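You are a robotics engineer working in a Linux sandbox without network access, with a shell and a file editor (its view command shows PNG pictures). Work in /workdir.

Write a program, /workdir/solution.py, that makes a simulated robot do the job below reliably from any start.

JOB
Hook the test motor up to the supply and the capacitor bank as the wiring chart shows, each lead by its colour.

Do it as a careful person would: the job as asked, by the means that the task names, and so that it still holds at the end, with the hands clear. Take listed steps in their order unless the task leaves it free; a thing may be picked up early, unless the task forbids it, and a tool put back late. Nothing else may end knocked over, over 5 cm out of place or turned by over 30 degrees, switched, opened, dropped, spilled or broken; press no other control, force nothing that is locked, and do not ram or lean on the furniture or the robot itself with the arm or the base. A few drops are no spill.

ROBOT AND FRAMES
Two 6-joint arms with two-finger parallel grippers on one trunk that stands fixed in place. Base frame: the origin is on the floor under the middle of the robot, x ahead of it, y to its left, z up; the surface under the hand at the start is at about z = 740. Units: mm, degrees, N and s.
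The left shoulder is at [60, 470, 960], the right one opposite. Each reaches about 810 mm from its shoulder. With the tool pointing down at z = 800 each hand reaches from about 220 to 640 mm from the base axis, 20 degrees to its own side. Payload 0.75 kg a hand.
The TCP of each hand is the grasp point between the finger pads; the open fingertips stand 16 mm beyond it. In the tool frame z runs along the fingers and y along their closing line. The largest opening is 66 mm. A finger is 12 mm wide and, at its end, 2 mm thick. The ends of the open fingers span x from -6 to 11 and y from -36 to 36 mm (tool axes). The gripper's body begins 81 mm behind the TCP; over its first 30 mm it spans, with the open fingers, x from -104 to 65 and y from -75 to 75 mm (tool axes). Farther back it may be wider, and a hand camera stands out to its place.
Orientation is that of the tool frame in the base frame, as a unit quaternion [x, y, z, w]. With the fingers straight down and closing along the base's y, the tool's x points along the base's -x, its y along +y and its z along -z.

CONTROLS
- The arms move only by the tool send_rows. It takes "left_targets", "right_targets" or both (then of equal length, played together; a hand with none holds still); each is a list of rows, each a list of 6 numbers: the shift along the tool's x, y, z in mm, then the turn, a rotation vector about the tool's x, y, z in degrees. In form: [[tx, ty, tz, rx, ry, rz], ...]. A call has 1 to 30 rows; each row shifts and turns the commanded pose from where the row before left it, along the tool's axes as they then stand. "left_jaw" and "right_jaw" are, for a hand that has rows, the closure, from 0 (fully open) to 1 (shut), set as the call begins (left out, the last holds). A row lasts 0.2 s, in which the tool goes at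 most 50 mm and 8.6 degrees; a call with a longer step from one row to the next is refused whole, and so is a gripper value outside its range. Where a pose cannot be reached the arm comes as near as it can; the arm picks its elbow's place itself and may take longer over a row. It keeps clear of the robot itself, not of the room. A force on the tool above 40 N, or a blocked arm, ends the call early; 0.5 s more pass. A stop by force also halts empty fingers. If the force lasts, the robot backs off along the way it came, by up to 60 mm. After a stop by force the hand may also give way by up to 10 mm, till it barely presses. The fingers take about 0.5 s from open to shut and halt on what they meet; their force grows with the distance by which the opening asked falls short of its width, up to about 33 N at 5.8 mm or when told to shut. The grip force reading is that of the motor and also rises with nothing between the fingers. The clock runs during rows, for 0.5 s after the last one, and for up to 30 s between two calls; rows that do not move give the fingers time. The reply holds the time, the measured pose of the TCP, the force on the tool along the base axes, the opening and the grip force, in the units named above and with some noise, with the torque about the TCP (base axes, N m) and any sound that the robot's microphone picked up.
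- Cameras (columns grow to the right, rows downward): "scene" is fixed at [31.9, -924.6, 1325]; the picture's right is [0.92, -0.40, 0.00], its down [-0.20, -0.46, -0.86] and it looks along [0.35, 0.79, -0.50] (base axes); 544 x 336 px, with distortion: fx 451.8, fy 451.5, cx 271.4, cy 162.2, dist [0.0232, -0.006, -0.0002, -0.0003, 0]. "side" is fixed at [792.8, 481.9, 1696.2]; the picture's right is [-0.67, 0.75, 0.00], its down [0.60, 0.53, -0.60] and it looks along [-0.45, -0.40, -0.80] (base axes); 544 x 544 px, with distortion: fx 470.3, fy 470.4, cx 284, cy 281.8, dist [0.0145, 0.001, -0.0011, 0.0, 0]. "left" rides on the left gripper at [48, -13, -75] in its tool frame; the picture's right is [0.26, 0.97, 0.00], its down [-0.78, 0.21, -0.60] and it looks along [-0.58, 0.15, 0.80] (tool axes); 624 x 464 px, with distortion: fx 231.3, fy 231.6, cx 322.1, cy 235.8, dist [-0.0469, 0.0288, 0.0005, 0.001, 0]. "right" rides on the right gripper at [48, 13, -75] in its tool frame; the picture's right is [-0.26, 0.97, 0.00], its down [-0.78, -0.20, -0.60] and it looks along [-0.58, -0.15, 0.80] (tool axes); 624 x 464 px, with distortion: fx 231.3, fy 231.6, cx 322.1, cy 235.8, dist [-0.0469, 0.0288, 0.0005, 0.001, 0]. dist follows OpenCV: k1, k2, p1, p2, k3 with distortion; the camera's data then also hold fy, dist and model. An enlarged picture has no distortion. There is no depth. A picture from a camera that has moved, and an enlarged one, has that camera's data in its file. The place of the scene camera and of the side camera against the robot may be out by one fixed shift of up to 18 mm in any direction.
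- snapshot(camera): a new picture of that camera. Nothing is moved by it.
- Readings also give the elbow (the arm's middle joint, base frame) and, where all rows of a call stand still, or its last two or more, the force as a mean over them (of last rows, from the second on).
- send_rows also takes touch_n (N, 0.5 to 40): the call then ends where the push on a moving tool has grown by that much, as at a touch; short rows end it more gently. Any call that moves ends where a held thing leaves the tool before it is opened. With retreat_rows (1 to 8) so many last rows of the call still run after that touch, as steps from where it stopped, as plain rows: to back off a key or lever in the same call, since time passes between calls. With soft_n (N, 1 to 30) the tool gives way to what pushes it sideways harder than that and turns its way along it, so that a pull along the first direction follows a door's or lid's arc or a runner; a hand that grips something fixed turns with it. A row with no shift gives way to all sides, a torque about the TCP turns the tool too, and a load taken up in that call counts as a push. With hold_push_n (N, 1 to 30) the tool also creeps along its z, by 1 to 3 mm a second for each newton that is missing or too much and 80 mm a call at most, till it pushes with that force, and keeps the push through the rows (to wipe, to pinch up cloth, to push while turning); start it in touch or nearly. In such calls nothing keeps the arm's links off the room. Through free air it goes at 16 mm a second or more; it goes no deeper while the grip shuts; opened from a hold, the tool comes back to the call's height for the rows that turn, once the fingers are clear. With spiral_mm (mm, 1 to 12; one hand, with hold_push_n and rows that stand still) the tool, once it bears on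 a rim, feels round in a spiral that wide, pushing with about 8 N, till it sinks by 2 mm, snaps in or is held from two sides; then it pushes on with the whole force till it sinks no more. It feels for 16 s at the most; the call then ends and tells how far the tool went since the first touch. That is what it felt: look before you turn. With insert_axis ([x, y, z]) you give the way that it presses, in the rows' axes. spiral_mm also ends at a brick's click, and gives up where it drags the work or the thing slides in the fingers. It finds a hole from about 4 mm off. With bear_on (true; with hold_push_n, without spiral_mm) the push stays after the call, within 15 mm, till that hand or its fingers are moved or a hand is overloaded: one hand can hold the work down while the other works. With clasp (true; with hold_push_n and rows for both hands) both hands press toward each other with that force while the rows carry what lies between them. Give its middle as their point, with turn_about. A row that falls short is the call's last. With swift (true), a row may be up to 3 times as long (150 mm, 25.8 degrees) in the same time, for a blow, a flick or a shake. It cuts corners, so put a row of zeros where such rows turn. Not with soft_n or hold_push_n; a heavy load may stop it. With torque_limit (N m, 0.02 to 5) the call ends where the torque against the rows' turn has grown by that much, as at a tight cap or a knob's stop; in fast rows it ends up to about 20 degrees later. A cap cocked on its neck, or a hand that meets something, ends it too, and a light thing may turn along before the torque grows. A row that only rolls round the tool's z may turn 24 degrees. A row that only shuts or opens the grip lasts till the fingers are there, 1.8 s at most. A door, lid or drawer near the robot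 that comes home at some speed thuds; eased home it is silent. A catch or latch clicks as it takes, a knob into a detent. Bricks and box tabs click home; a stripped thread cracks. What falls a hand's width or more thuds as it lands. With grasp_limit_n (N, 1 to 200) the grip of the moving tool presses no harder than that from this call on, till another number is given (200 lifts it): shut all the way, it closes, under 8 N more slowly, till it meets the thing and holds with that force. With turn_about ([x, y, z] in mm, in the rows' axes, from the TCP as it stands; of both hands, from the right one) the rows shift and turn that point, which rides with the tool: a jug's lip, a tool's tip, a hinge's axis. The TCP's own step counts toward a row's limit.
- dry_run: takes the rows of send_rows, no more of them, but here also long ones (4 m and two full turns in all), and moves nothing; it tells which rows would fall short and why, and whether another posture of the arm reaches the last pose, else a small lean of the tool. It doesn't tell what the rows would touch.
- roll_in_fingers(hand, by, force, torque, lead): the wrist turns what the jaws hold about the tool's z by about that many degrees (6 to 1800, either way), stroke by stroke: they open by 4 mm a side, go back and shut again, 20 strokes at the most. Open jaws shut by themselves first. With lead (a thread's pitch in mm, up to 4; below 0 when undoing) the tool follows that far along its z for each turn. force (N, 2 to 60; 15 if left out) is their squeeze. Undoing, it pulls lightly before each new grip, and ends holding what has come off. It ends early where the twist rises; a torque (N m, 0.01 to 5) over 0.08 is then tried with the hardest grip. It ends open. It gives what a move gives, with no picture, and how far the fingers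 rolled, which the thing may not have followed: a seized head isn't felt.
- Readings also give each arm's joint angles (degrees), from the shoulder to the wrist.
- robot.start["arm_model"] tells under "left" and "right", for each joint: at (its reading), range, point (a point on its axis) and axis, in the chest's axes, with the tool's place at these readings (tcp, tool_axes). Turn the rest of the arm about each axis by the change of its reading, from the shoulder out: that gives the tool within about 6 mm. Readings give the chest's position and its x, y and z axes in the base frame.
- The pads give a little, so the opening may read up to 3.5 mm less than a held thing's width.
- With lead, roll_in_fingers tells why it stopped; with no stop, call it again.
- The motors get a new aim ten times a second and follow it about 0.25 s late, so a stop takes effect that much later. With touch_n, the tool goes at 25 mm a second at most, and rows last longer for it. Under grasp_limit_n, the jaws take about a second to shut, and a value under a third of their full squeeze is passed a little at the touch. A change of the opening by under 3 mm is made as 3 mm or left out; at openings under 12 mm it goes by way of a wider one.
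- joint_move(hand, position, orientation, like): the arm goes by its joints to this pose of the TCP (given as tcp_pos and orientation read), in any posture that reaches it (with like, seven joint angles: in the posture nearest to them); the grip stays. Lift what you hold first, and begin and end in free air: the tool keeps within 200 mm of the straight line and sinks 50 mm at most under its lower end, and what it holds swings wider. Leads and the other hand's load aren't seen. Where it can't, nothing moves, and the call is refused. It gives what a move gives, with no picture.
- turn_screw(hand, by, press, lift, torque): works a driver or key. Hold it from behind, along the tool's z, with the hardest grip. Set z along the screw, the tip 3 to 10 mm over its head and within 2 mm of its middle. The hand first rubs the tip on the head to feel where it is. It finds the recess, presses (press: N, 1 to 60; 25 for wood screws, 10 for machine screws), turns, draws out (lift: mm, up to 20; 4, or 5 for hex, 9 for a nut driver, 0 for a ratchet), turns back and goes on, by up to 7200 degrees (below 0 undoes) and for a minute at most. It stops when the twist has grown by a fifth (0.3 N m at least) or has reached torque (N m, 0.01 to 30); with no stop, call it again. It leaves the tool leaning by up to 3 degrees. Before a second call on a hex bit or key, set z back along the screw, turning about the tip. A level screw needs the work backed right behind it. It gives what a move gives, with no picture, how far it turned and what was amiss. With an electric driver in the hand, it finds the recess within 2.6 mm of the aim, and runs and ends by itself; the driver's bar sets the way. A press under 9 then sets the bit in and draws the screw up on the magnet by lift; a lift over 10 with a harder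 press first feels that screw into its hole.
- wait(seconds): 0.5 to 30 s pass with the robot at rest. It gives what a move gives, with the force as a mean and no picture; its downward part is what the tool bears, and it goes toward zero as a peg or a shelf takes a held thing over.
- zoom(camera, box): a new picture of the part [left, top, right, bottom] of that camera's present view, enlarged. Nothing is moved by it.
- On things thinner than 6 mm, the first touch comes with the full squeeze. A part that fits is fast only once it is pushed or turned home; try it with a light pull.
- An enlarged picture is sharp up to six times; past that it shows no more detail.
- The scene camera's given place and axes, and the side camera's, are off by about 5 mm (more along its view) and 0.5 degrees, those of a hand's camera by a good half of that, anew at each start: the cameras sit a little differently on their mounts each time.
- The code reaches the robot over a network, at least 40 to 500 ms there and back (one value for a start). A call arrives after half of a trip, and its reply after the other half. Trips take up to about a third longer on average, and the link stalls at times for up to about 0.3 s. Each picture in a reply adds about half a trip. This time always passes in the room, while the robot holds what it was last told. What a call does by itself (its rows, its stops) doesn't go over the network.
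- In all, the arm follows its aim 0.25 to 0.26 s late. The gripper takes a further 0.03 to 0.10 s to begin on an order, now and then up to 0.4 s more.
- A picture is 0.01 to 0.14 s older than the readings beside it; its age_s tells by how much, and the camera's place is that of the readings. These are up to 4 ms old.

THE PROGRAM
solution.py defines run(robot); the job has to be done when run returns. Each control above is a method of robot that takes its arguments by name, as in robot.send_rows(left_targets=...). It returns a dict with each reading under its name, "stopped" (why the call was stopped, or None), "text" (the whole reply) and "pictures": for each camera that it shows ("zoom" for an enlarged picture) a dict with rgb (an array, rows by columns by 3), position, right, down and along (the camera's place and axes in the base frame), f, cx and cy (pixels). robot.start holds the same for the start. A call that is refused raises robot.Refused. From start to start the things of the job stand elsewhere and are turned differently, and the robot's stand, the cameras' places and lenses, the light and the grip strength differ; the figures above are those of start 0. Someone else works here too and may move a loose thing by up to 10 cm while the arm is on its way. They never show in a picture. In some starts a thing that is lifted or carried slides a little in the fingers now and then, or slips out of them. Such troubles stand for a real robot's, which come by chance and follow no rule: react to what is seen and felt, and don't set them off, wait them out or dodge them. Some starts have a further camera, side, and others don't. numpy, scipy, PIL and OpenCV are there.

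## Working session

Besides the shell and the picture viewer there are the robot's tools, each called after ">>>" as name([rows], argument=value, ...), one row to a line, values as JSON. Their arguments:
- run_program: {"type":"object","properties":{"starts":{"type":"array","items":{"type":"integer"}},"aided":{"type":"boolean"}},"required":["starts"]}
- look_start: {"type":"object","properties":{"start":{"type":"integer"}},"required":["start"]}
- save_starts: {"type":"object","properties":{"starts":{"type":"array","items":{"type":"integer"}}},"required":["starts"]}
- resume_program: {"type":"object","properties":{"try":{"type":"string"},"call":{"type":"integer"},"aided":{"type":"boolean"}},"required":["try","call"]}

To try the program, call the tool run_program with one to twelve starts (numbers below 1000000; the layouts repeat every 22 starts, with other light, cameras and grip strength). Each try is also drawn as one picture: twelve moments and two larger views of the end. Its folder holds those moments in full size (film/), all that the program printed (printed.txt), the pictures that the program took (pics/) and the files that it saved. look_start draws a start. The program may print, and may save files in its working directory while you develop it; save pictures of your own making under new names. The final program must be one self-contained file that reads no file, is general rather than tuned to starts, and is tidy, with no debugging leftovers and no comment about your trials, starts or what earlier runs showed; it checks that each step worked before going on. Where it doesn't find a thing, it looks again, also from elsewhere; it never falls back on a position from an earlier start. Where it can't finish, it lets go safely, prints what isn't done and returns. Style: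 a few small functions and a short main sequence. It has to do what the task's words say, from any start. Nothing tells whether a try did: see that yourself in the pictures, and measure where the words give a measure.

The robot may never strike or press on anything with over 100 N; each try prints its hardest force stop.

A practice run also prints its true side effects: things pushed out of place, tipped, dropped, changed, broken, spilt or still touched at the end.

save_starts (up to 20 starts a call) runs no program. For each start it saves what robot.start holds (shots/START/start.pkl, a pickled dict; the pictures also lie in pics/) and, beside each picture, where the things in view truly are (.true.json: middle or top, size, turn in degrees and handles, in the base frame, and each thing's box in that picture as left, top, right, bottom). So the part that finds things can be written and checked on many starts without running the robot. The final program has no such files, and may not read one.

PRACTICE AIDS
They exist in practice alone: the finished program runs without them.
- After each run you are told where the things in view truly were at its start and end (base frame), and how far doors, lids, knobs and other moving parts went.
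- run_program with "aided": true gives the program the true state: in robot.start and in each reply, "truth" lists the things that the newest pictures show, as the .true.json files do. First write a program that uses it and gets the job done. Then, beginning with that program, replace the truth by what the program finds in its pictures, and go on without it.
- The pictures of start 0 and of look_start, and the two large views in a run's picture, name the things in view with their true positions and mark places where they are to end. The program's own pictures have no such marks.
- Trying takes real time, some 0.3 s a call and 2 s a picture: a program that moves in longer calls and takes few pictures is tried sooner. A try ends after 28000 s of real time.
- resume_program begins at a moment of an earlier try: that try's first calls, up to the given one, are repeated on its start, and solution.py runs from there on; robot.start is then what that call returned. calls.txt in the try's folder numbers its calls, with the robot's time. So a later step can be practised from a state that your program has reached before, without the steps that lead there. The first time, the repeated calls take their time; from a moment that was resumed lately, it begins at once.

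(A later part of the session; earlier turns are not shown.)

```bash
cd /workdir && cat src/c_find.py src/d_panel.py; cat mock.py
```

```text
def ramp(value, low, high):
    return np.clip((value - low) / (high - low), 0, 1)


def colour_map(view, colour, table):
    """How much each pixel looks like a lead of this colour, judged against the bench top's tint."""
    red, blue = view.tones[..., 0] - table[0], view.tones[..., 1] - table[1]
    bench = (np.abs(red) < 0.06) & (np.abs(blue) < 0.1)
    bright = view.tones[..., 2] - np.median(view.tones[..., 2][bench] if bench.mean() > 0.03 else view.tones[..., 2])
    grey = ramp(blue, 0.08, 0.2) * ramp(blue, 0.6, 0.45) * ramp(np.abs(red + 0.08), 0.25, 0.15)
    dim = ramp(blue, 0.02, 0.15) * ramp(blue, 0.6, 0.45) * ramp(np.abs(red), 0.35, 0.25)
    bluish = ramp(blue, 0.45, 0.65) * ramp(red, -0.12, -0.22)
    gloom, shade = (top - view.tones[..., 2] for top in np.percentile(view.tones[::4, ::4, 2], (90, 98)))
    sooty = ramp(gloom, 0.7, 1.1) * ramp(blue, -0.15, -0.05) * ramp(blue, 0.6, 0.45) * ramp(np.abs(red), 0.35, 0.25)
    return np.float32({
        "red": ramp(red, 0.2, 0.4),
        "blue": bluish * ramp(bright, -1.1, -0.8),  # the supply's sides are a darker blue
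        "green": ramp(red, -0.22, -0.4) * ramp(blue, 0.5, 0.35),
        "yellow": ramp(blue, -0.12, -0.3) * ramp(red, 0.35, 0.25),
        "white": grey * ramp(bright, -0.25, -0.05),
        "black": np.maximum(dim * ramp(bright, -0.25, -0.45), grey * ramp(bright, 0.2, 0.05)),  # its faces shine
        "dark": dim * ramp(bright, -0.25, -0.45),
        "sooty": sooty,
        "pale": dim * ramp(shade, 1.3, 0.9),
        "bluish": bluish,
    }[colour]) * (1 - view.hidden)


def top_view(view, image, low, high, z, scale, outside=0):
    """The image as seen from straight above on the plane at z, and that plane's points."""
    x, y = np.meshgrid(np.arange(low[0], high[0], 1 / scale), np.arange(low[1], high[1], 1 / scale), indexing="ij")
    points = np.stack([x, y, np.full_like(x, z)], -1)
    return sample(image, view.project(points), outside), points


def lying(position, heading):
    """The pose of a plug that lies flat, its pin toward the heading and its x up."""
    return shift(position) @ turn("z", heading) @ turn("y", 90) @ turn("z", 180)


PLUG_SPOTS = [(block((-9, -4.5, 0, 4.5, 9), (-4, 0, 4), (0,)), 1.0), (block((-16, -19, -22), (0,), (0,)), 0.4),
              (block((-8, 0, 8), (-12, 12), (0,)), -0.5), (block((19, 23), (-5, 5), (0,)), -0.4),
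              (block((-21,), (-8, 8), (0,)), -0.2), (block((20, 24, 34), (0,), (0,)), -0.3)]


def spot_plugs(flat, points):
    """Poses of plug-shaped patches in a view from above, with their scores."""
    thick = cv2.blur(flat, (9, 9))
    labels, count = ndimage.label(thick > 0.62)
    flat, found = cv2.GaussianBlur(flat, (0, 0), 1), []
    headings = np.arange(0, 360, 6)
    turns = np.array([turn("z", heading)[:2, :2] for heading in headings])
    for k, box in enumerate(ndimage.find_objects(labels), 1):
        cells = np.argwhere(labels[box] == k) + (box[0].start, box[1].start)
        if not 12 < len(cells) < 2500:
            continue
        cells = cells[np.all(cells % 2 == 0, axis=1)]
        if not len(cells):
            continue
        score = 0
        for spots, weight in PLUG_SPOTS:
            at = cells[:, None, None] + spots[:, :2] @ turns.transpose(0, 2, 1)
            score = score + weight * ndimage.map_coordinates(flat, np.moveaxis(at, -1, 0), order=1).mean(-1)
        while score.max() > 0.6:
            i, j = np.unravel_index(score.argmax(), score.shape)
            found.append((score[i, j], lying(points[tuple(cells[i])], headings[j])))
            local = (cells - cells[i]) @ turns[j]
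            score[(np.abs(local[:, 0]) < 26) & (np.abs(local[:, 1]) < 12)] = 0
    return found


def spot_lying(views, colour, middle, reach, floors):
    """Plugs of a colour that seem to lie on one of the floors near a point, as (score, pose), the best first."""
    spots = []
    raised = 5.5 if colour == "white" else 0.0  # of a white plug only the upper face shows well
    for floor in floors:
        tops = [top_view(view, view.likeness(colour), middle[:2] - reach, middle[:2] + reach, floor + 6.5 + raised, 1)
                for view in views]
        spots += spot_plugs(np.mean([flat for flat, _ in tops], axis=0), tops[0][1])
    return sorted([(score, shift(-raised * UP) @ pose) for score, pose in spots if score > 0.8], key=lambda s: -s[0])


def filled_with(views, colour, pose, part=0.8 * BODY):
    """How much of a part of a plug at this pose has a colour."""
    masks = [view.cover([place(pose, part)]) * (1 - view.hidden) for view in views]
    return np.mean([(view.likeness(colour) * mask).sum() / (mask.sum() + 1) for view, mask in zip(views, masks)])


def measure_lying(views, colour, score, guess, spread=(4, 3, 3, 6, 12, 10)):
    """The pose of a plug that was spotted, if its outline and its colour bear that out."""
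    pose, shares = fit_shape(views, PLUG, guess, spread, plug_edge(colour), (3, 1.8, 1, 0.6))
    own, dark = filled_with(views, colour, pose), filled_with(views, "dark", pose, BOOT * (0.7, 0.7, 1))
    log('    lying', colour, [v.n for v in views], pose[:3, 3], azimuth(pose[:, 2]), 'tilt', np.degrees(np.arcsin(pose[2, 2])), 'score', score, shares, own, dark)
    if score + shares @ (0.6, 0.15, 0.25) > 1.55 and shares[0] > 0.45 and own > 0.2 and (dark > 0.5) == (colour == "black"):
        return pose


# Spots on and round a hanging plug (along its axis, on beyond that in the picture, across, up), and what its colour counts there.
HANGING_SPOTS = [(np.array(list(product(*ranges)), float), weight) for *ranges, weight in (
    ((-11, -5, 0, 5, 11), (0,), (-5, 0, 5), (0,), 1.0), ((-18, -22, -25), (0,), (0,), (0,), 0.25),
    ((-26,), (0,), (0,), (5, 10, 16), 0.25), ((-12, 0, 12), (0,), (-11.5, 11.5), (0,), -0.6),
    ((14,), (9, 13), (-5, 5), (0,), -0.3), ((-14,), (-9, -16), (-7, 7), (0,), -0.3))]


def spot_hanging(views, colour, guess, spread):
    """The pose near the guess at which a plug on its cord best covers the colour, and its score."""
    spots = np.vstack([points for points, _ in HANGING_SPOTS])
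    weights = np.concatenate([np.full(len(points), weight / len(points)) for points, weight in HANGING_SPOTS])
    maps = [cv2.GaussianBlur(view.likeness(colour), (0, 0), view.pixels_per_mm(guess[:3, 3])) for view in views]

    def score(sixes, _):
        middles, ends = np.moveaxis(place(guess, moved(np.array([0 * UP, UP]), sixes)), 1, 0)
        total = 0
        for view, likeness in zip(views, maps):
            rays = unit(middles - view.camera[:3, 3])
            across = unit(np.cross(ends - middles, rays))
            axes = np.stack([ends - middles, np.cross(rays, across), across, UP + 0 * rays], 1)
            total += sample(likeness, view.project(middles[:, None] + spots @ axes)) @ weights / len(views)
        return total

    change, best = evolve(score, (*spread, 0), 0.015, 3000)
    return guess @ change, best


def measure_hanging(views, colour, guess, doubt):
    """The pose of a plug that hangs within some doubt (mm) of a guess, however it is tipped, and how well it shows."""
    tone = {"black": "sooty", "white": "pale", "blue": "bluish"}.get(colour, colour)
    edge, fits = plug_edge(colour if colour == "black" else tone), []
    for tipping in (8, 35):
        rough, score = spot_hanging(views, tone, guess, (*doubt, tipping, tipping))
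        for yaw in (0, -30, 30):
            pose, shares = fit_shape(views, PLUG, rough @ turn("z", yaw), (3, 3, 3, 8, 8, 15), edge, (3, 1.8, 1, 0.5, 0.3))
            fits.append((pose, 0.5 * score + shares @ (1, 0.3, 0.3)))
    pose, quality = max(fits, key=lambda fit: fit[1])
    log('    hanging', [v.n for v in views], pose[:3, 3], untwist(inv(guess) @ pose), 'quality', quality)
    return pose, quality


# The edges of a plug as they show from its x side: those that run along it, and those that run across.
LONG_EDGES = np.vstack([np.linspace(a, b, count) * (1, side, 1) for side in (1, -1) for a, b, count in (
    ((6.5, 5.05, -11), (6.5, 5.05, 11), 10), ((5.05, 6.5, -11), (5.05, 6.5, 11), 10),
    ((0, 1.8, 18), (0, 1.8, 25), 6), ((0, 4, -16.5), (0, 2.9, -23), 5))])
SHORT_EDGES = np.vstack([block((6.5,), np.linspace(-4, 4, 6), (-12.55, 12.55)), block((5.05,), np.linspace(-4, 4, 6), (-14, 14)),
                         block((0,), np.linspace(-0.4, 0.4, 6), (28,)), block((2.6,), (-1, 0, 1), (-24,))])


def edge_maps(flat, axis):
    """The edges that cross one axis of a picture, blurred less and less."""
    slope = norm(ndimage.gaussian_filter(flat, (2.5, 0.7, 0) if axis else (0.7, 2, 0), order=(1 - axis, axis, 0)), axis=2)
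    ridges = np.float32((slope >= ndimage.maximum_filter1d(slope, 3, axis=axis)) * slope / (slope + 0.02))
    return [cv2.GaussianBlur(ridges, (0, 0), blur) * blur * 2.5 for blur in np.maximum(2.5 * 0.8 ** np.arange(8), 1.2)]


def fit_held(view, meant):
    """The pose of a plug that may have slid or tipped between the fingers, and how well it shows."""
    z, y = np.meshgrid(np.arange(-36, 42, 1 / 6), np.arange(-16, 16, 1 / 6), indexing="ij")
    flat = sample(view.tones, view.project(place(meant, np.stack([0 * y + 5, y, z], -1))))
    eye, maps = place(inv(meant), view.camera[:3, 3]), (edge_maps(flat, 1), edge_maps(flat, 0))

    def fit(tilt):
        guess = shift(-3 * UP) @ turn("y", tilt) @ shift(3 * UP)

        def score(sixes, stage):
            rays = [place(guess, moved(points, sixes)) - eye for points in (LONG_EDGES, SHORT_EDGES)]
            hits = [sample(edges[stage], (eye + ray * (5 - eye[0]) / ray[..., :1] + (0, 16, 36))[..., 1:] * 6)
                    for edges, ray in zip(maps, rays)]
            return np.hstack(hits).mean(1) - 0.0006 * abs(tilt)

        change, best = evolve(score, (3, 1, 3.5, 1, 6, 1), 0.004, 900)
        return meant @ guess @ change, best

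    return max((fit(tilt) for tilt in (0, -12, 12, 28, -30, 48)), key=lambda item: item[1])


# The panel's frame lies in the motor's middle rear socket, with the base frame's axes.
BOXES = {"supply": (165, 8, "115 V,230 V,N,AUX,TEMP,EARTH"), "motor": (0, 0, "U1,U2,Z1,TH,PE,Z2"),
         "capacitor": (-165, 8, "COM,12 uF,16 uF,20 uF,25 uF,30 uF")}
SOCKETS = {label: np.array([-40.0 * (k // 3), y + 42 * (1 - k % 3), z])
           for y, z, labels in BOXES.values() for k, label in enumerate(labels.split(","))}
SOCKET_RINGS = [ring(7.1, 0, 24) + at for at in SOCKETS.values()]
BOX_HEIGHT = 48.0
PANEL_Z = TABLE_Z + BOX_HEIGHT


def search_panel(view, guess, spread):
    """The pose near the guess at which the most sockets fall on dark rings in white."""
    bright = np.exp(view.tones[..., 2]) * (1 - view.hidden)
    white = np.percentile(bright, 98)
    inner = ring(4.8, 0, 6)
    outer = np.array([(11, 0, 0), (8, 8, 0), (8, -8, 0), (0, 11, 0), (0, -11, 0), (0, 20, 0), (0, -20, 0)])
    pivot = 0.3 * view.camera[:3, 3] + 0.7 * view.hand[:3, 3]
    spots = place(guess, np.vstack([at + np.vstack([inner, outer]) for at in SOCKETS.values()])) - pivot

    def score(sixes, _):
        shade = sample(bright, view.project(moved(spots, sixes) + pivot)).reshape(len(sixes), len(SOCKETS), -1)
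        ground = np.sort(shade[..., len(inner):], axis=-1)[..., 1:4].mean(-1) + 1
        return (ramp(1 - shade[..., :len(inner)].mean(-1) / ground, 0.1, 0.7) * ramp(ground / white, 0.2, 0.6)).sum(1)

    return shift(pivot) @ evolve(score, spread, 0.03)[0] @ shift(-pivot) @ guess


def fit_panel(view, panel):
    """The panel's pose as a picture has it, and how much of each socket's rim shows."""
    return fit_shape([view], SOCKET_RINGS, panel, (2, 2, 2, 0.7, 0.7, 0.7), dark_edge, (2.5, 1.5, 0.7))


def spot_panel(view):
    """A rough pose of the panel, from the row of three white tops."""
    bright = np.exp(view.tones[..., 2])
    white = np.float32(ramp(bright / np.percentile(bright, 98), 0.7, 0.85) * ramp(view.tones[..., 1] - view.tint[1], 0.05, 0.15))
    flat, points = top_view(view, white, (150, -500), (800, 500), PANEL_Z + 5, 0.25)
    best = (-np.inf, None)
    for yaw in range(-20, 21, 5):
        x, y, _ = np.moveaxis(place(turn("z", -yaw), block(range(-160, 161, 4), range(-300, 301, 4), (0,))), -1, 0)
        edge = np.maximum(np.abs(x + 16) - 52, np.abs(np.abs(np.abs(y) - 82.5) - 82.5) - 69)
        pattern = np.where(edge < 0, 1, -1.0 * (edge < 25)).reshape(81, -1)
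        score = cv2.filter2D(flat, -1, pattern, borderType=cv2.BORDER_CONSTANT)
        at = points.reshape(-1, 3)[score.argmax()]
        best = max(best, (score.max(), shift(at[0], at[1], PANEL_Z) @ turn("z", yaw)), key=lambda item: item[0])
    return best[1]
"""kinematic stand-in: python3 mock.py [start]; runs solution.py in /tmp/mock"""
import pickle,runpy,os,sys,numpy as np
from scipy.spatial.transform import Rotation
st=sys.argv[1] if len(sys.argv)>1 else '0'
os.makedirs('/tmp/mock'+st,exist_ok=True); os.chdir('/tmp/mock'+st)
S=runpy.run_path('/workdir/solution.py')
class Rb:
    class Refused(Exception): pass
    def __init__(s):
        s.start=pickle.load(open(f'/workdir/shots/{st}/start.pkl','rb')); s.arms={n:S['Arm'].__new__(S['Arm']) for n in('left','right')}; [S['_ainit'](a,s,n) for n,a in s.arms.items()]; s.r={k:v for k,v in s.start.items() if k!='pictures'}; s.n=0
    def rep(s):
        s.n+=1
        for n,a in s.arms.items():
            q=a.command+S['SAG']; T=a.chain(q); a.joints=q
            s.r.update({n+'_tcp_pos':T[:3,3].tolist(),n+'_orientation':Rotation.from_matrix(T[:3,:3]).as_quat().tolist(),n+'_joint angles':np.insert(q,2,0).tolist(),n+'_finger_gap':a.gap,n+'_mean force':[0,0,0]})
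        return dict(s.r,stopped=None,text="")
    def send_rows(s,**k):
        for n,a in s.arms.items():
            if n+'_jaw' in k: a.gap=max(66*(1-k[n+'_jaw']),11.9)
            R=k.get(n+'_targets',[]); assert len(R)<=30
            for r in R:
                assert np.linalg.norm(r[:3])<=50 and np.linalg.norm(r[3:])<=8.6,r
                a.command=a.toward(a.chain(a.command)@S['twist'](r),a.command)
        return s.rep()
    def wait(s,seconds): return s.rep()
    def joint_move(s,hand,position,orientation,like):
        s.arms[hand].command=np.delete(like,2); return s.rep()
    def snapshot(s,camera):
        p=dict(s.start['pictures'][camera])
        if camera in s.arms:
            c=s.arms[camera].pose@s.arms[camera].mount; p.update(position=c[:3,3],right=c[:3,0],down=c[:3,1],along=c[:3,2])
        return dict(pictures={camera:p})
    def zoom(s,camera,box): return dict(pictures={'zoom':s.snapshot(camera)['pictures'][camera]})
    def wait(s,seconds): return s.rep()
G=S['run'].__globals__; U2=pickle.load(open('/workdir/U2.pkl','rb')); PL=pickle.load(open('/workdir/plugs.pkl','rb'))[int(st)%22]
def gb(b):
    b.panel=G['shift'](*U2[int(st)%22][:2],788)
    for a in b.arms.values(): a.tint=np.zeros(3); a.swing(G['home'](a))
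G['get_bearings']=gb; del G['CHART']['yellow']
G['spot_lying']=lambda v,c,m,r,f:[(1.4,p) for k,p in PL if k==c and np.abs(p[:2,3]-m[:2]).max()<r]
G['measure_lying']=lambda v,c,s,g,*a:g
G['overview']=G['side_view']=lambda t='':None
G['fit_shape']=lambda v,parts,g,*a,**k:(g,np.ones(len(parts)))
HANG=float(sys.argv[2]) if len(sys.argv)>2 else 459
FAIL=float(sys.argv[3]) if len(sys.argv)>3 else 0
KINK=float(sys.argv[4]) if len(sys.argv)>4 else 0; TW={}
rng=np.random.default_rng(int(st)); shift,place,inv,norm=G['shift'],G['place'],G['inv'],G['norm']
def mh(v,c,g,d):
    b=G['_state']['bench']; top=max((a for a in b.arms.values() if a.held is not None),key=lambda a:a.pose[2,3]); p=G['hanging'](b.other(top),place(top.pose@top.held,(-18,0,-40))-(0,0,HANG-40))@G['twist']((0,0,0,*(np.random.default_rng([int(st),len(c),ord(c[0]),ord(c[2]),top.side+1]).normal(size=3)*(KINK/4,KINK,KINK/4)))) if d[0]>10 else g; TW.clear(); TW['on']=1; return p,2.0
G['measure_hanging']=mh
G['fit_held']=lambda v,m:(m,2.0)
_b=G['Arm'].bear
def bear(s,f,*a): r=_b(s,f*0.02,*a); s.heard='snap'*int(rng.random()>FAIL) if s.heard=='' and f[2]<-10 else s.heard; s.heard+=' '; return r
G['Arm'].bear=bear
G['feel_in']=lambda a,g:True
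def draw_out(a,g): a.move(a.displaced(a.joints,28*G['UP'])); return True
G['draw_out']=draw_out
G['fit_panel']=lambda v,p:(p,np.ones(18)*(sys._getframe(1).f_code.co_name=='sight_socket' and rng.random()>.25))
worst={}
def note(k,v):
    f=sys._getframe(); names=[]
    while f: names.append(f.f_code.co_name); f=f.f_back
    who=[n for n in names if n in('roll_over','change_places','carry_over','hand_over','catch','present','unplug','plug_in','lift_clear','pick','advance','put_down','lay','withdraw','inspect','survey','find_lead')]
    key=(k,'/'.join(who[:2])); worst[key]=min(worst.get(key,1e9),v)
def watch(rb):
    b=G['_state']['bench']
    if b is None or b.panel is None or not hasattr(b,'leads'): return
    f=sys._getframe(); lead=None
    while f and lead is None: lead=f.f_locals.get('lead'); f=f.f_back
    P={n:a.chain(a.command+S['SAG']) for n,a in rb.arms.items()}
    H=[place(P[n],G['hand_points'](a.gap)) for n,a in rb.arms.items()]
    note('hands',norm(H[0][:,None]-H[1][None],axis=2).min())
    for n,a in rb.arms.items(): note('room',b.room(P[n],a.gap)); note('elbow',161-(a.command+S['SAG'])[2])
    if lead is None: return
    ends=[P[n]@a.held for n,a in b.arms.items() if a.held is not None]+[G['seated'](b,s) for s in G['CHART'][lead.colour] if s in b.filled]
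    if len(ends)==2:
        e=[place(p,(0,0,-24)) for p in ends]; d=e[1]-e[0]; L=norm(d)
        bend=sum(8*(t-np.sin(t)) for t in (np.arccos(np.clip(-ends[0][:3,2]@d/L,-1,1)),np.arccos(np.clip(ends[1][:3,2]@d/L,-1,1))))
        note('slack',HANG-48-L-bend)
        if 'on' in TW:
            E=sorted([(n,P[n]@a.held) for n,a in b.arms.items() if a.held is not None]+[(a.name,G['seated'](b,s,b.filled[s])) for a,s in G['share_out'](b,G['CHART'][lead.colour]).items() if s in b.filled],key=lambda e:e[0]); A,B=E[0][1],E[1][1]
            t=np.linspace(0,1,60)[:,None]; h=max(HANG-48-L,0)*0.8+20; a0,b0=e if False else (place(A,(0,0,-24)),place(B,(0,0,-24)))
            c=(1-t)**3*a0+3*t*(1-t)**2*(a0-A[:3,2]*h+(10,0,0))+3*t*t*(1-t)*(b0-B[:3,2]*h+(10,0,0))+t**3*b0
            T=G['unit'](np.vstack([-A[:3,2],np.diff(c,axis=0),B[:3,2]])); x=A[:3,0]
            for u,w in zip(T,T[1:]): x=x-(x@w)/(1+u@w+1e-9)*(u+w)
            ang=np.degrees(np.arctan2(x@B[:3,1],x@B[:3,0]))
            if 'a' not in TW: TW['0']=TW['a']=ang
            TW['a']+=G['wrap'](ang-TW['a']); TW['last']=round(TW['a']-TW['0'])
            if b.filled.keys()>=set(G['CHART'][lead.colour]) and 'said' not in TW: TW['said']=1; print(lead.colour,'twist',TW['last'],end='; ')
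_sr=Rb.send_rows
def sr(s,**k):
    n=max(len(k.get(h+'_targets',[])) for h in s.arms)
    for i in range(0,n,2):
        r=_sr(s,**{a:(v[i:i+2] if a.endswith('targets') else v) for a,v in k.items()}); s.n-=1; watch(s)
    s.n+=1; return r
Rb.send_rows=sr
r=Rb(); S['run'](r); print('mock done',st,r.n,'; '.join(f'{k[0]} {k[1]} {v:.0f}' for k,v in sorted(worst.items()) if v<{'hands':50,'room':0,'slack':30,'elbow':2}[k[0]]))
```

```bash
cd /workdir && cat t83.py; cat ins.sh; python3 t83.py 030 | head -120
```

```text
import glob,re,numpy as np,sys
g=lambda s:[np.array(x.split(),float) for x in re.findall(r'\[([^\]]*)\]',s)]
for f in sorted(sum([glob.glob('runs/%s_*/log.txt'%r) for r in sys.argv[1:]],[])):
    L=open(f).read().splitlines(); held=None
    for i,l in enumerate(L):
        if l.startswith('  carry'): sock=l.split('[')[0][8:]
        if l.startswith('  held'): held=g(l)[0]; hq=l.split()[-2]
        if l.startswith('  over'): over=g(l)[0]; t0=float(l.split()[-1])
        if l.startswith('  felt'):
            p=g(l)[0]; nxt=L[i+1].split()[0]; t=float(l.split(']')[-1].split()[0])-t0
            ok=False
            for m in L[i+1:i+16]:
                if m.startswith('  unload'): ok='snap' in m; break
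            if not ok:
                h2=next((g(m)[0] for m in L[i+1:i+30] if m.startswith('  held')),held*np.nan)
                d=np.radians(h2[4]-held[4])
                print(f.split('/')[1][:3],f.split('/')[1][9:],sock,'over',over,'felt',p,'t%.0f'%t,nxt,'tilt %.0f>%.0f'%(held[4],h2[4]),'q',hq,'x corrected %.1f'%(p[0]+31*np.sin(d)))
#!/bin/bash
# ins.sh RUN_START from_call to_call
awk -v a=$2 -v b=$3 '/^CHECKPOINT/{c=$(NF-4)} c>=a&&c<b' /workdir/runs/${1/_/_start}/log.txt | grep -v "^  \.\.\|hanging\|lying\|!! stopped send_rows it sank" | sed 's/  */ /g; s/\[ /[/g; s/\. / /g; s/\.\]/]/g; s/heard://g' | cut -c1-130
030 134 Z2  over [ 2.   1.2 -3.4] felt [-6.1 -6.8  1.2] t19 unload tilt 0>2 q 0.72 x corrected -5.2
030 137 COM  over [ 2.  -1.3 -2.6] felt [-1.8  0.2  8.4] t9 press tilt 15>20 q 0.73 x corrected 1.0
030 137 COM  over [-0.9 -0.5 -3.8] felt [-2.6  0.3  8. ] t9 press tilt 17>18 q 0.72 x corrected -2.0
030 137 Z1  over [ 1.3  1.9 -3.9] felt [-0.3 -1.   1.7] t19 unload tilt 3>-8 q 0.73 x corrected -6.1
030 140 N  over [ 2.9  1.3 -2.9] felt [5.  1.6 2.2] t18 unload tilt 1>14 q 0.8 x corrected 11.6
030 145 U1  over [ 2.9  0.  -2.5] felt [-3.3 -1.6  8.5] t11 unload tilt 0>6 q 0.72 x corrected -0.1
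030 145 U1  over [-0.5 -0.2 -2.9] felt [-4.3 -2.3  7.3] t10 unload tilt 7>15 q 0.7 x corrected 0.2
030 145 U1  over [ 6.9  1.3 -2.6] felt [ 5.5 -1.   5.6] t19 unload tilt 14>43 q 0.75 x corrected 20.1
030 145 U1  over [ 2.7  0.  -2.6] felt [ 4.4 -1.   8.5] t6 unload tilt -6>-7 q 0.67 x corrected 4.1
030 145 U1  over [  -6.2    0.3 -102.2] felt [ -6.2  -0.6 -47.9] t13 unload tilt -17>-7 q 0.66 x corrected -0.9
030 145 U1  over [ 6.2 -0.1 -3.8] felt [ 8.2 -0.   2.6] t19 unload tilt 7>29 q 0.72 x corrected 19.9
030 145 U1  over [ -8.   -1.7 -53.3] felt [-5.1 -0.9  8.4] t11 unload tilt -16>-2 q 0.69 x corrected 2.6
030 145 U1  over [-0.3 -0.  -1.4] felt [-4.4 -0.9  7.9] t10 unload tilt -2>6 q 0.72 x corrected -0.0
030 145 U1  over [ 6.3 -0.3 -3.1] felt [5.4 0.  1.8] t19 unload tilt 6>27 q 0.74 x corrected 16.5
030 145 TH  over [ 3.1 -0.9 -2.9] felt [ 2.7 -0.2  5.3] t6 unload tilt -0>-4 q 0.72 x corrected 1.1
030 145 Z2  over [ 1.7  2.1 -3.4] felt [-5.6 -8.8  0.8] t19 unload tilt 0>1 q 0.74 x corrected -5.3
030 150 230 V  over [ 1.5  1.2 -3.6] felt [0.  0.3 9.6] t4 press tilt 3>22 q 0.73 x corrected 10.2
030 150 Z2  over [ 2.5  1.  -2.6] felt [-8.8 -6.7  0.8] t19 unload tilt 1>1 q 0.74 x corrected -8.7
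030 150 EARTH  over [ 1.7  1.5 -3.6] felt [ 0.5 -7.7  1.1] t19 unload tilt 7>7 q 0.77 x corrected 0.8
030 151 U1  over [ 2.1 -1.9 -2.8] felt [-0.3 -1.6  1.1] t19 unload tilt -4>1 q 0.65 x corrected 2.3
```

```bash
cd /workdir && grep -h "  \.\. " runs/030_*/log.txt | sed 's/[0-9][0-9.]*/N/g' | sort | uniq -c | sort -rn | head -20
```

```text
     29   .. the right tool went since the first touch: [N, N, -N]
     27   .. the left tool went since the first touch: [-N, N, -N]
     21   .. the right tool went since the first touch: [-N, -N, -N]
     20   .. the left tool went since the first touch: [N, -N, -N]
      8   .. the right tool went since the first touch: [N, -N, -N]
      5   .. the left tool went since the first touch: [N, N, -N]
      4   .. the left tool went since the first touch: [-N, -N, -N]
      3   .. the right tool went since the first touch: [-N, N, -N]
```

```bash
cd /workdir && grep -h "!! stopped" runs/0{29,30}_*/log.txt | sed 's/[0-9][0-9.]*/N/g' | sort | uniq -c | sort -rn | head -20; grep -h -B3 "^  felt" runs/030_start145/log.txt | cut -c1-170 | sed -n 1,48p
```

```text
    139   !! stopped send_rows  it sank and bears again, or is held from two sides; the com press_home
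      2   !! stopped send_rows  the force on the tool passed its limit at N N (the reading touch_down
      1   !! stopped send_rows  the held thing left the tool; the commanded pose is now the move
      1   !! stopped send_rows  the force on the tool passed its limit at N N (the reading move
      1   !! stopped send_rows  the force on the tool passed its limit at N N (the reading close_on
      1   !! stopped send_rows  the force on the tool passed its limit at N N (the reading bear
      1   !! stopped send_rows  the arm was blocked; the commanded pose is now the measured move
      1   !! stopped send_rows  the arm was blocked; the commanded pose is now the measured bear
      1   !! stopped send_rows  the arm was blocked (hand on the other arm); the commanded  move
  over [ 2.9  0.  -2.5] 226.5
  !! stopped send_rows  it sank and bears again, or is held from two sides; the com press_home
  .. the right tool went since the first touch: [0.1, -2.0, -9.0]
  felt [-3.3 -1.6  8.5] [1.5 1.9 6.2] 237.3 
--
  over [-0.5 -0.2 -2.9] 259.2
  !! stopped send_rows  it sank and bears again, or is held from two sides; the com press_home
  .. the right tool went since the first touch: [-0.3, -2.1, -8.4]
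  felt [-4.3 -2.3  7.3] [-0.5 -0.7  7. ] 269.4 
--
  upstream [ 4.1  0.2 -0. ]
  over [ 6.9  1.3 -2.6] 292.9
  .. the right tool went since the first touch: [-1.7, -2.4, -5.7]
  felt [ 5.5 -1.   5.6] [0.8 0.7 7.7] 311.9 
--
  over [ 2.7  0.  -2.6] 430.7
  !! stopped send_rows  it sank and bears again, or is held from two sides; the com press_home
  .. the right tool went since the first touch: [-1.5, -3.1, -7.9]
  felt [ 4.4 -1.   8.5] [1.5 1.6 5.9] 436.9 
--
  aim 59 [ 1.5 -0.2 -0.3] [ 0.   0.2 -0. ] 10 1.0
  upstream [ 1.1 -0.   0. ]
  over [  -6.2    0.3 -102.2] 460.4
  felt [ -6.2  -0.6 -47.9] [1.6 1.7 1.5] 473.1 
--
  upstream [ 4.2 -0.3  0. ]
  over [ 6.2 -0.1 -3.8] 514.9
  .. the right tool went since the first touch: [-1.1, -4.6, -4.4]
  felt [ 8.2 -0.   2.6] [-0.3  0.9  8.3] 533.9 
--
  over [ -8.   -1.7 -53.3] 648.5
  !! stopped send_rows  it sank and bears again, or is held from two sides; the com press_home
  .. the right tool went since the first touch: [0.2, 0.7, -4.6]
  felt [-5.1 -0.9  8.4] [0.9 1.  5.3] 659.4 
--
  over [-0.3 -0.  -1.4] 693.1
  !! stopped send_rows  it sank and bears again, or is held from two sides; the com press_home
  .. the right tool went since the first touch: [-0.5, -1.8, -8.2]
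  felt [-4.4 -0.9  7.9] [1.5 1.9 6.5] 703.3 
--
  upstream [ 4.2 -0.3  0. ]
  over [ 6.3 -0.3 -3.1] 721.2
  .. the right tool went since the first touch: [-0.9, -3.3, -3.8]
  felt [5.4 0.  1.8] [-0.   0.8  8.4] 740.2 
--
  over [ 1.3  0.  -6.5] 851.4
  !! stopped send_rows  it sank and bears again, or is held from two sides; the com press_home
  .. the right tool went since the first touch: [-2.0, -5.2, -7.5]
```

```bash
cd /workdir && grep -h -A14 "^  felt" runs/030_start137/log.txt runs/030_start150/log.txt | grep "felt\|press\|unload" | awk '/felt/{if(n>4)printf "%s",b; b="";n=0} {b=b $0 "\n"; if($1=="press")n++} END{if(n>4)printf "%s",b}' | cut -c1-120; echo; for r in 024 028 029 030; do grep -h "^  press" runs/${r}_*/log.txt | awk '/snap/{if(!s)c[$2]++; s=1; next} {s=0} END{for(k in c)printf "%s:%d ",k,c[k]; print ""}'; done; grep -h "CHECKPOINT" runs/030_start137/log.txt | head -30
```

```text
  felt [-1.8  0.2  8.4] [-4.  -3.5  7.5] 284.7 
  press 14 [-1.6 -0.4  8.4] [3.8 2.  8.1] 
  press 20 [-1.1 -0.6 10.4] [ 3.9  3.5 15.8] 
  press 25 [-1.4 -0.7 11. ] [ 0.7 -1.5 26.3] 
  press 29 [-1.4 -0.7 11. ] [ 0.6  2.1 29.3] 
  press 32 [-1.4 -0.8 11. ] [-0.3 -1.6 31.7] 
  press 33 [-1.3 -0.7 11.7] [-1.2  0.2 35.1] 
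  press 33 [-1.8 -0.6 11.1] [ 2.6  1.8 30.1] 
  press 34 [-1.8 -0.8 11.1] [ 1.5 -0.5 33.1] 
  press 34 [-2.  -0.7 11.3] [-4.3 -0.3 37. ] 
  press 35.5 [-1.8 -0.8 11.4] [ 1.   1.  34.7] 
  unload [-1.   0.  10.4] [ 1.3 -1.5 -1.1] 
  felt [-2.6  0.3  8. ] [-3.7 -3.8  8.2] 334.8 
  press 14 [-2.6 -0.1  7.9] [3.  4.  7.1] 
  press 20 [-2.2 -0.4 10.4] [ 3.5  1.5 17.6] 
  press 25 [-2.3 -0.5 10.5] [ 0.8 -1.  24.4] 
  press 29 [-2.4 -0.5 10.7] [-0.7  1.  30.8] 
  press 32 [-2.4 -0.5 10.7] [ 0.6 -0.5 32.3] 
  press 33 [-2.2 -0.5 12.1] [-2.7 -0.  33.2] 
  press 33 [-2.5 -0.6 11.4] [ 7.   2.8 30.4] 
  press 34 [-2.8 -0.9 11.5] [-0.8 -1.3 34. ] 
  press 34 [-3.  -0.8 11.6] [-3.7 -0.2 35.7] 
  press 35.5 [-2.7 -0.9 11.8] [ 0.5  1.7 34.3] 
  unload [-2.   0.  10.7] [-0.3  0.1 -1. ] 
  felt [-0.7  0.2  7.9] [-1.1 -2.4  7.5] 864.8 
  press 14 [-0.7  0.2  8.5] [1.9 4.9 7.1] 
  press 20 [-0.8  0.1 12.6] [ 1.9  0.5 16.7] 
  press 25 [-0.9  0.1 12.7] [ 1.5  3.8 25.9] 
  press 29 [-1.   0.2 12.7] [ 1.1  2.7 28.4] 
  press 32 [-1.   0.3 12.7] [-1.9 -7.8 31.3] 
  press 33 [-0.4  0.1 12.4] [-0.7 -2.6 -1.9] 
  press 33 [-1.5  0.1 12.5] [-0.4  0.1 37.2] heard: snap
  unload [-0.8  0.2 12.6] [ 1.5  0.  -1.1] heard: snap
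  felt [0.  0.3 9.6] [-0.1  0.2  5.7] 935.5 
  press 14 [0.  0.4 9.5] [0.6 1.6 9.8] 
  press 20 [ 0.9  1.  10.3] [ 1.7 -3.1 17.3] 
  press 25 [ 1.1  0.6 10.7] [-0.9 -1.  26.1] 
  press 29 [ 1.1  0.5 10.7] [ 0.4  0.6 29.2] 
  press 32 [ 1.2  1.  10.6] [ 0.8 -1.8 30.1] 
  press 33 [ 4.4  1.2 19.7] [ 2.8 -1.6 26.5] 
  unload [ 3.3  0.4 18.2] [ 0.9 -2.5 -0.6] 

20:29 25:4 29:1 32:1 33:1 
20:79 25:9 29:2 32:1 33:2 
20:38 25:4 33:1 
20:81 25:8 29:2 33:1 
CHECKPOINT black call 39 clock 103.0 view 17
CHECKPOINT black call 65 clock 139.2 view 29
CHECKPOINT black call 94 clock 204.6 view 35
CHECKPOINT black call 119 clock 251.4 view 39
CHECKPOINT black call 193 clock 374.5 view 50
CHECKPOINT black call 213 clock 417.6 view 51
CHECKPOINT black call 232 clock 463.8 view 53
CHECKPOINT black call 244 clock 485.1 view 55
CHECKPOINT black call 256 clock 506.3 view 57
CHECKPOINT black call 293 clock 576.8 view 71
CHECKPOINT black call 316 clock 628.4 view 75
CHECKPOINT black call 330 clock 654.6 view 78
CHECKPOINT black call 342 clock 675.9 view 80
CHECKPOINT black call 356 clock 701.7 view 83
CHECKPOINT black call 394 clock 777.6 view 97
CHECKPOINT black call 438 clock 883.9 view 107
CHECKPOINT black call 476 clock 967.6 view 115
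CHECKPOINT blue call 551 clock 1097.3 view 127
CHECKPOINT blue call 576 clock 1138.3 view 136
CHECKPOINT blue call 612 clock 1227.5 view 142
CHECKPOINT blue call 634 clock 1272.1 view 146
CHECKPOINT red call 660 clock 1334.9 view 150
CHECKPOINT red call 686 clock 1370.1 view 161
CHECKPOINT red call 722 clock 1459.2 view 167
CHECKPOINT red call 742 clock 1501.7 view 171
CHECKPOINT yellow call 772 clock 1558.4 view 175
CHECKPOINT yellow call 801 clock 1597.9 view 188
CHECKPOINT yellow call 836 clock 1685.7 view 194
CHECKPOINT yellow call 857 clock 1727.8 view 198
CHECKPOINT green call 888 clock 1785.1 view 202
```

```bash
cd /workdir && grep -n -B4 -A8 "touch_down" runs/030_start161/log.txt runs/030_start137/log.txt | cut -c1-200 | sed 's/runs.030_start//' | grep -v lying; head -c 600 runs/030_start161/calls.txt; echo; grep -h "^  down" runs/0{28,29,30}_*/log.txt | awk -F']' '{print $2}' | awk '{printf "%d ", $1+0.5}'; echo; ls runs/030_start161
```

```text
161/log.txt-335-  hover 164 [-0.8 -0.   0.3  1.  -4.6 -5.8]
161/log.txt-337-  hover 165 [-1.6 -0.1  0.2  0.9 -4.  -5.3]
161/log.txt:338:  !! stopped send_rows  the force on the tool passed its limit at 40 N (the reading touch_down
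161/log.txt-339- setback stopped in row 4 (right hand): the force on the tool passed its limit at 40 N (the readings are from after the stop); the commanded pose is now the measured one
161/log.txt-340-CHECKPOINT yellow call 591 clock 1068.2 view 166
--
137/log.txt-432-  hover 210 [-0.8  1.3 -0.6 -1.5 -1.  -2.4]
137/log.txt-434-  hover 211 [-0.9  1.3 -0.7 -1.4 -0.7 -2.4]
137/log.txt:435:  !! stopped send_rows  the force on the tool passed its limit at 40 N (the reading touch_down
137/log.txt-436- setback stopped in row 4 (left hand): the force on the tool passed its limit at 40 N (the readings are from after the stop); the commanded pose is now the measured one
137/log.txt-437-CHECKPOINT green call 917 clock 1829.6 view 212
137/log.txt-443- plugs [(array([ 65., 319., -41.]), 22, -2, np.float32(0.0)), (array([ 51., 353., -41.]), 57, -6, np.float32(0.0))]
1 3.4 s send_rows
2 3.5 s snapshot
3 7.8 s send_rows
4 7.9 s snapshot
5 12.0 s send_rows
6 12.1 s snapshot
7 14.9 s send_rows
8 15.0 s snapshot
9 18.4 s send_rows
10 18.5 s snapshot
11 22.6 s send_rows
12 22.7 s snapshot
13 26.9 s send_rows
14 27.0 s snapshot
15 33.3 s send_rows
16 38.5 s send_rows
17 38.6 s snapshot
18 42.3 s send_rows
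19 42.4 s snapshot
20 46.8 s send_rows
21 46.8 s snapshot
22 51.4 s send_rows
23 51.5 s snapshot
24 56.5 s send_rows
25 60.8 s send_rows
26 60.9 s snapshot
27 65.3 s send_rows
28 65.4 s snapshot
29 69.2 s send_rows
30 69.3 s snapshot
31 73.3 s send_rows
32 73.4
0 0 0 -1 0 0 1 0 0 0 -1 0 5 0 -5 -4 -5 -4 2 2 0 -2 -2 -1 -1 0 -2 0 0 -1 -1 -1 0 -1 0 -1 2 -1 0 0 -1 0 -1 -1 -1 1 -3 -2 -3 -1 0 -1 0 0 0 0 -1 0 10 -1 -1 0 0 2 -1 0 0 0 0 0 0 0 1 -5 0 0 0 5 0 -1 0 0 0 0 2 -2 1 1 -1 0 1 0 -1 0 0 2 -1 0 0 -1 -1 0 1 0 -1 0 2 -1 -1 -1 0 -1 1 -1 -1 -1 1 3 4 0 -1 -1 -1 -1 -1 0 -1 0 0 6 0 0 0 0 -1 1 0 -1 0 -2 -1 0 3 -6 0 1 -1 -1 0 1 2 8 -1 
calls.txt
cp_113.pkl
cp_138.pkl
cp_167.pkl
cp_196.pkl
cp_227.pkl
cp_249.pkl
cp_278.pkl
cp_302.pkl
cp_337.pkl
cp_361.pkl
cp_387.pkl
cp_43.pkl
cp_469.pkl
cp_505.pkl
cp_531.pkl
cp_561.pkl
cp_591.pkl
cp_617.pkl
cp_647.pkl
cp_688.pkl
cp_71.pkl
cp_712.pkl
cp_742.pkl
cp_761.pkl
cp_791.pkl
cp_811.pkl
film
film.png
log.txt
over
pics
printed.txt
solution.py
views
```

```bash
cd /workdir && grep -n -B9 -A2 "^  gap 0" runs/030_start151/log.txt | cut -c1-190 | sed 's/  */ /g'; grep -h "^  awkward" runs/0{29,30}_*/log.txt | awk '{printf "%.0f/%.0f ", $3,$4}'; echo; grep -h -A1 "^  catch" runs/0{29,30}_*/log.txt | grep gap | awk '{printf "%.1f ", $2}'
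```

```text
389- hanging [193, 194] [313.9 -75.7 936.7] [-25.7 -13.4 -3. -0.5 12.1 -3.6] quality 2.08
390- hanging [193, 194, 195] [314.1 -74.5 937.4] [ 1.3 0.3 -0.4 -0.1 0.2 -2.1] quality 2.15
391- hanging [194, 195, 196] [314.1 -74.8 937.3] [-0.3 -0.1 -0. 0. 0.3 -0.1] quality 2.13
392- awkward 0 10.67 3.01
393- hanging [197, 198] [319.5 -7.6 937.1] [-37.6 -7.8 -3.4 -2.8 10.9 11.6] quality 2.1
394- hanging [197, 198, 199] [320. -6.1 938. ] [ 1.7 0.2 -0.6 -0.2 -0.1 -0.4] quality 2.18
395- hanging [198, 199, 200] [319.9 -6.2 937.9] [-0.1 -0. 0.2 0. -0.1 0.3] quality 2.21
396- awkward 0 8.77 4.93
397- catch 0 [-0.8 2.1 8.8] [-1.5 8.7 2.7] [ 0.8 -0.6 0. 0.3 -0. 0.3] [ 48.3 20.9 95.6 56.6 43.3 -84.2]
398: gap 0.0
399- setback the fingers did not close on the hanging plug
400-CHECKPOINT white call 696 clock 1397.4 view 201
401- hanging [201, 202] [317.5 -42.9 956.6] [-22.9 -9.9 -2.9 -1.8 12.6 1.2] quality 2.09
402- hanging [201, 202, 203] [317.5 -42.8 956.3] [ 0.1 0. 0.3 -0.1 0.6 -1. ] quality 2.07
403- hanging [202, 203, 204] [317.5 -43. 956. ] [-0.2 0. 0.2 -0. -0.5 0.6] quality 2.08
404- awkward 0 10.93 3.64
405- hanging [205, 206] [318.2 -9.4 961.9] [-39.4 -9.1 -8.2 -2.9 9.4 10.3] quality 2.03
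406- hanging [205, 206, 207] [318.3 -9.2 961.9] [0.3 0. 0. 0.1 1.4 0.9] quality 2.14
407- hanging [206, 207, 208] [318.3 -9.1 962.1] [ 0.1 -0. -0.2 -0. -0.4 0.4] quality 2.23
408- awkward 0 8.6 4.9
409- catch 0 [-0.8 2.1 8.9] [-1.5 8.5 2.7] [ 0.6 -0.4 0.7 -0.1 0.1 -0. ] [ 48.9 19.1 93.3 52.8 45.1 -78.5]
410: gap 0.0
411- setback the fingers did not close on the hanging plug
412-CHECKPOINT white call 728 clock 1459.1 view 209
30/5 28/3 2/2 6/7 6/4 2/2 4/6 10/7 6/7 39/3 37/7 15/7 12/7 18/4 18/3 3/3 4/4 3/3 3/2 6/4 3/3 4/4 7/4 3/5 15/5 14/5 7/7 6/3 2/2 10/3 9/3 7/5 3/3 2/3 3/3 2/2 7/5 6/5 2/2 3/3 10/5 3/6 4/4 5/4 13/6 12/7 3/3 3/3 2/3 3/3 4/3 4/3 7/4 4/4 3/3 10/7 7/7 3/5 4/3 3/3 7/7 7/7 7/7 3/3 2/3 3/3 18/3 18/3 3/3 2/3 7/4 2/2 19/6 18/5 2/2 6/3 5/7 27/7 26/7 13/7 13/7 2/2 1/1 3/3 6/3 6/4 11/3 9/5 11/4 9/5 13/3 11/5 7/3 5/4 5/4 2/2 3/3 2/2 4/5 1/1 7/3 16/4 17/4 2/2 7/5 2/2 4/3 11/7 8/7 6/4 
12.0 12.0 12.0 12.0 12.0 12.0 12.0 12.0 12.0 11.9 11.9 11.9 11.9 11.9 11.9 11.8 11.8 11.8 11.8 11.8 11.8 11.8 11.8 11.9 11.9 11.9 11.9 11.9 11.9 11.8 12.1 12.1 12.1 12.1 12.1 11.9 11.9 11.9 11.9 11.9 11.9 11.9 11.9 12.0 12.0 12.0 12.0 12.0 12.0 12.0 12.0 12.0 12.0 12.0 12.0 12.0 12.0 12.0 11.7 11.7 12.1 12.1 12.1 11.7 12.1 12.1 11.7 12.0 12.0 12.0 12.0 12.0 0.0 0.0 12.0 12.0 11.9 11.9 11.9 11.9 11.9 11.9 11.9 11.9 11.8 11.8 11.8 11.8 12.2 11.8 11.8 
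```

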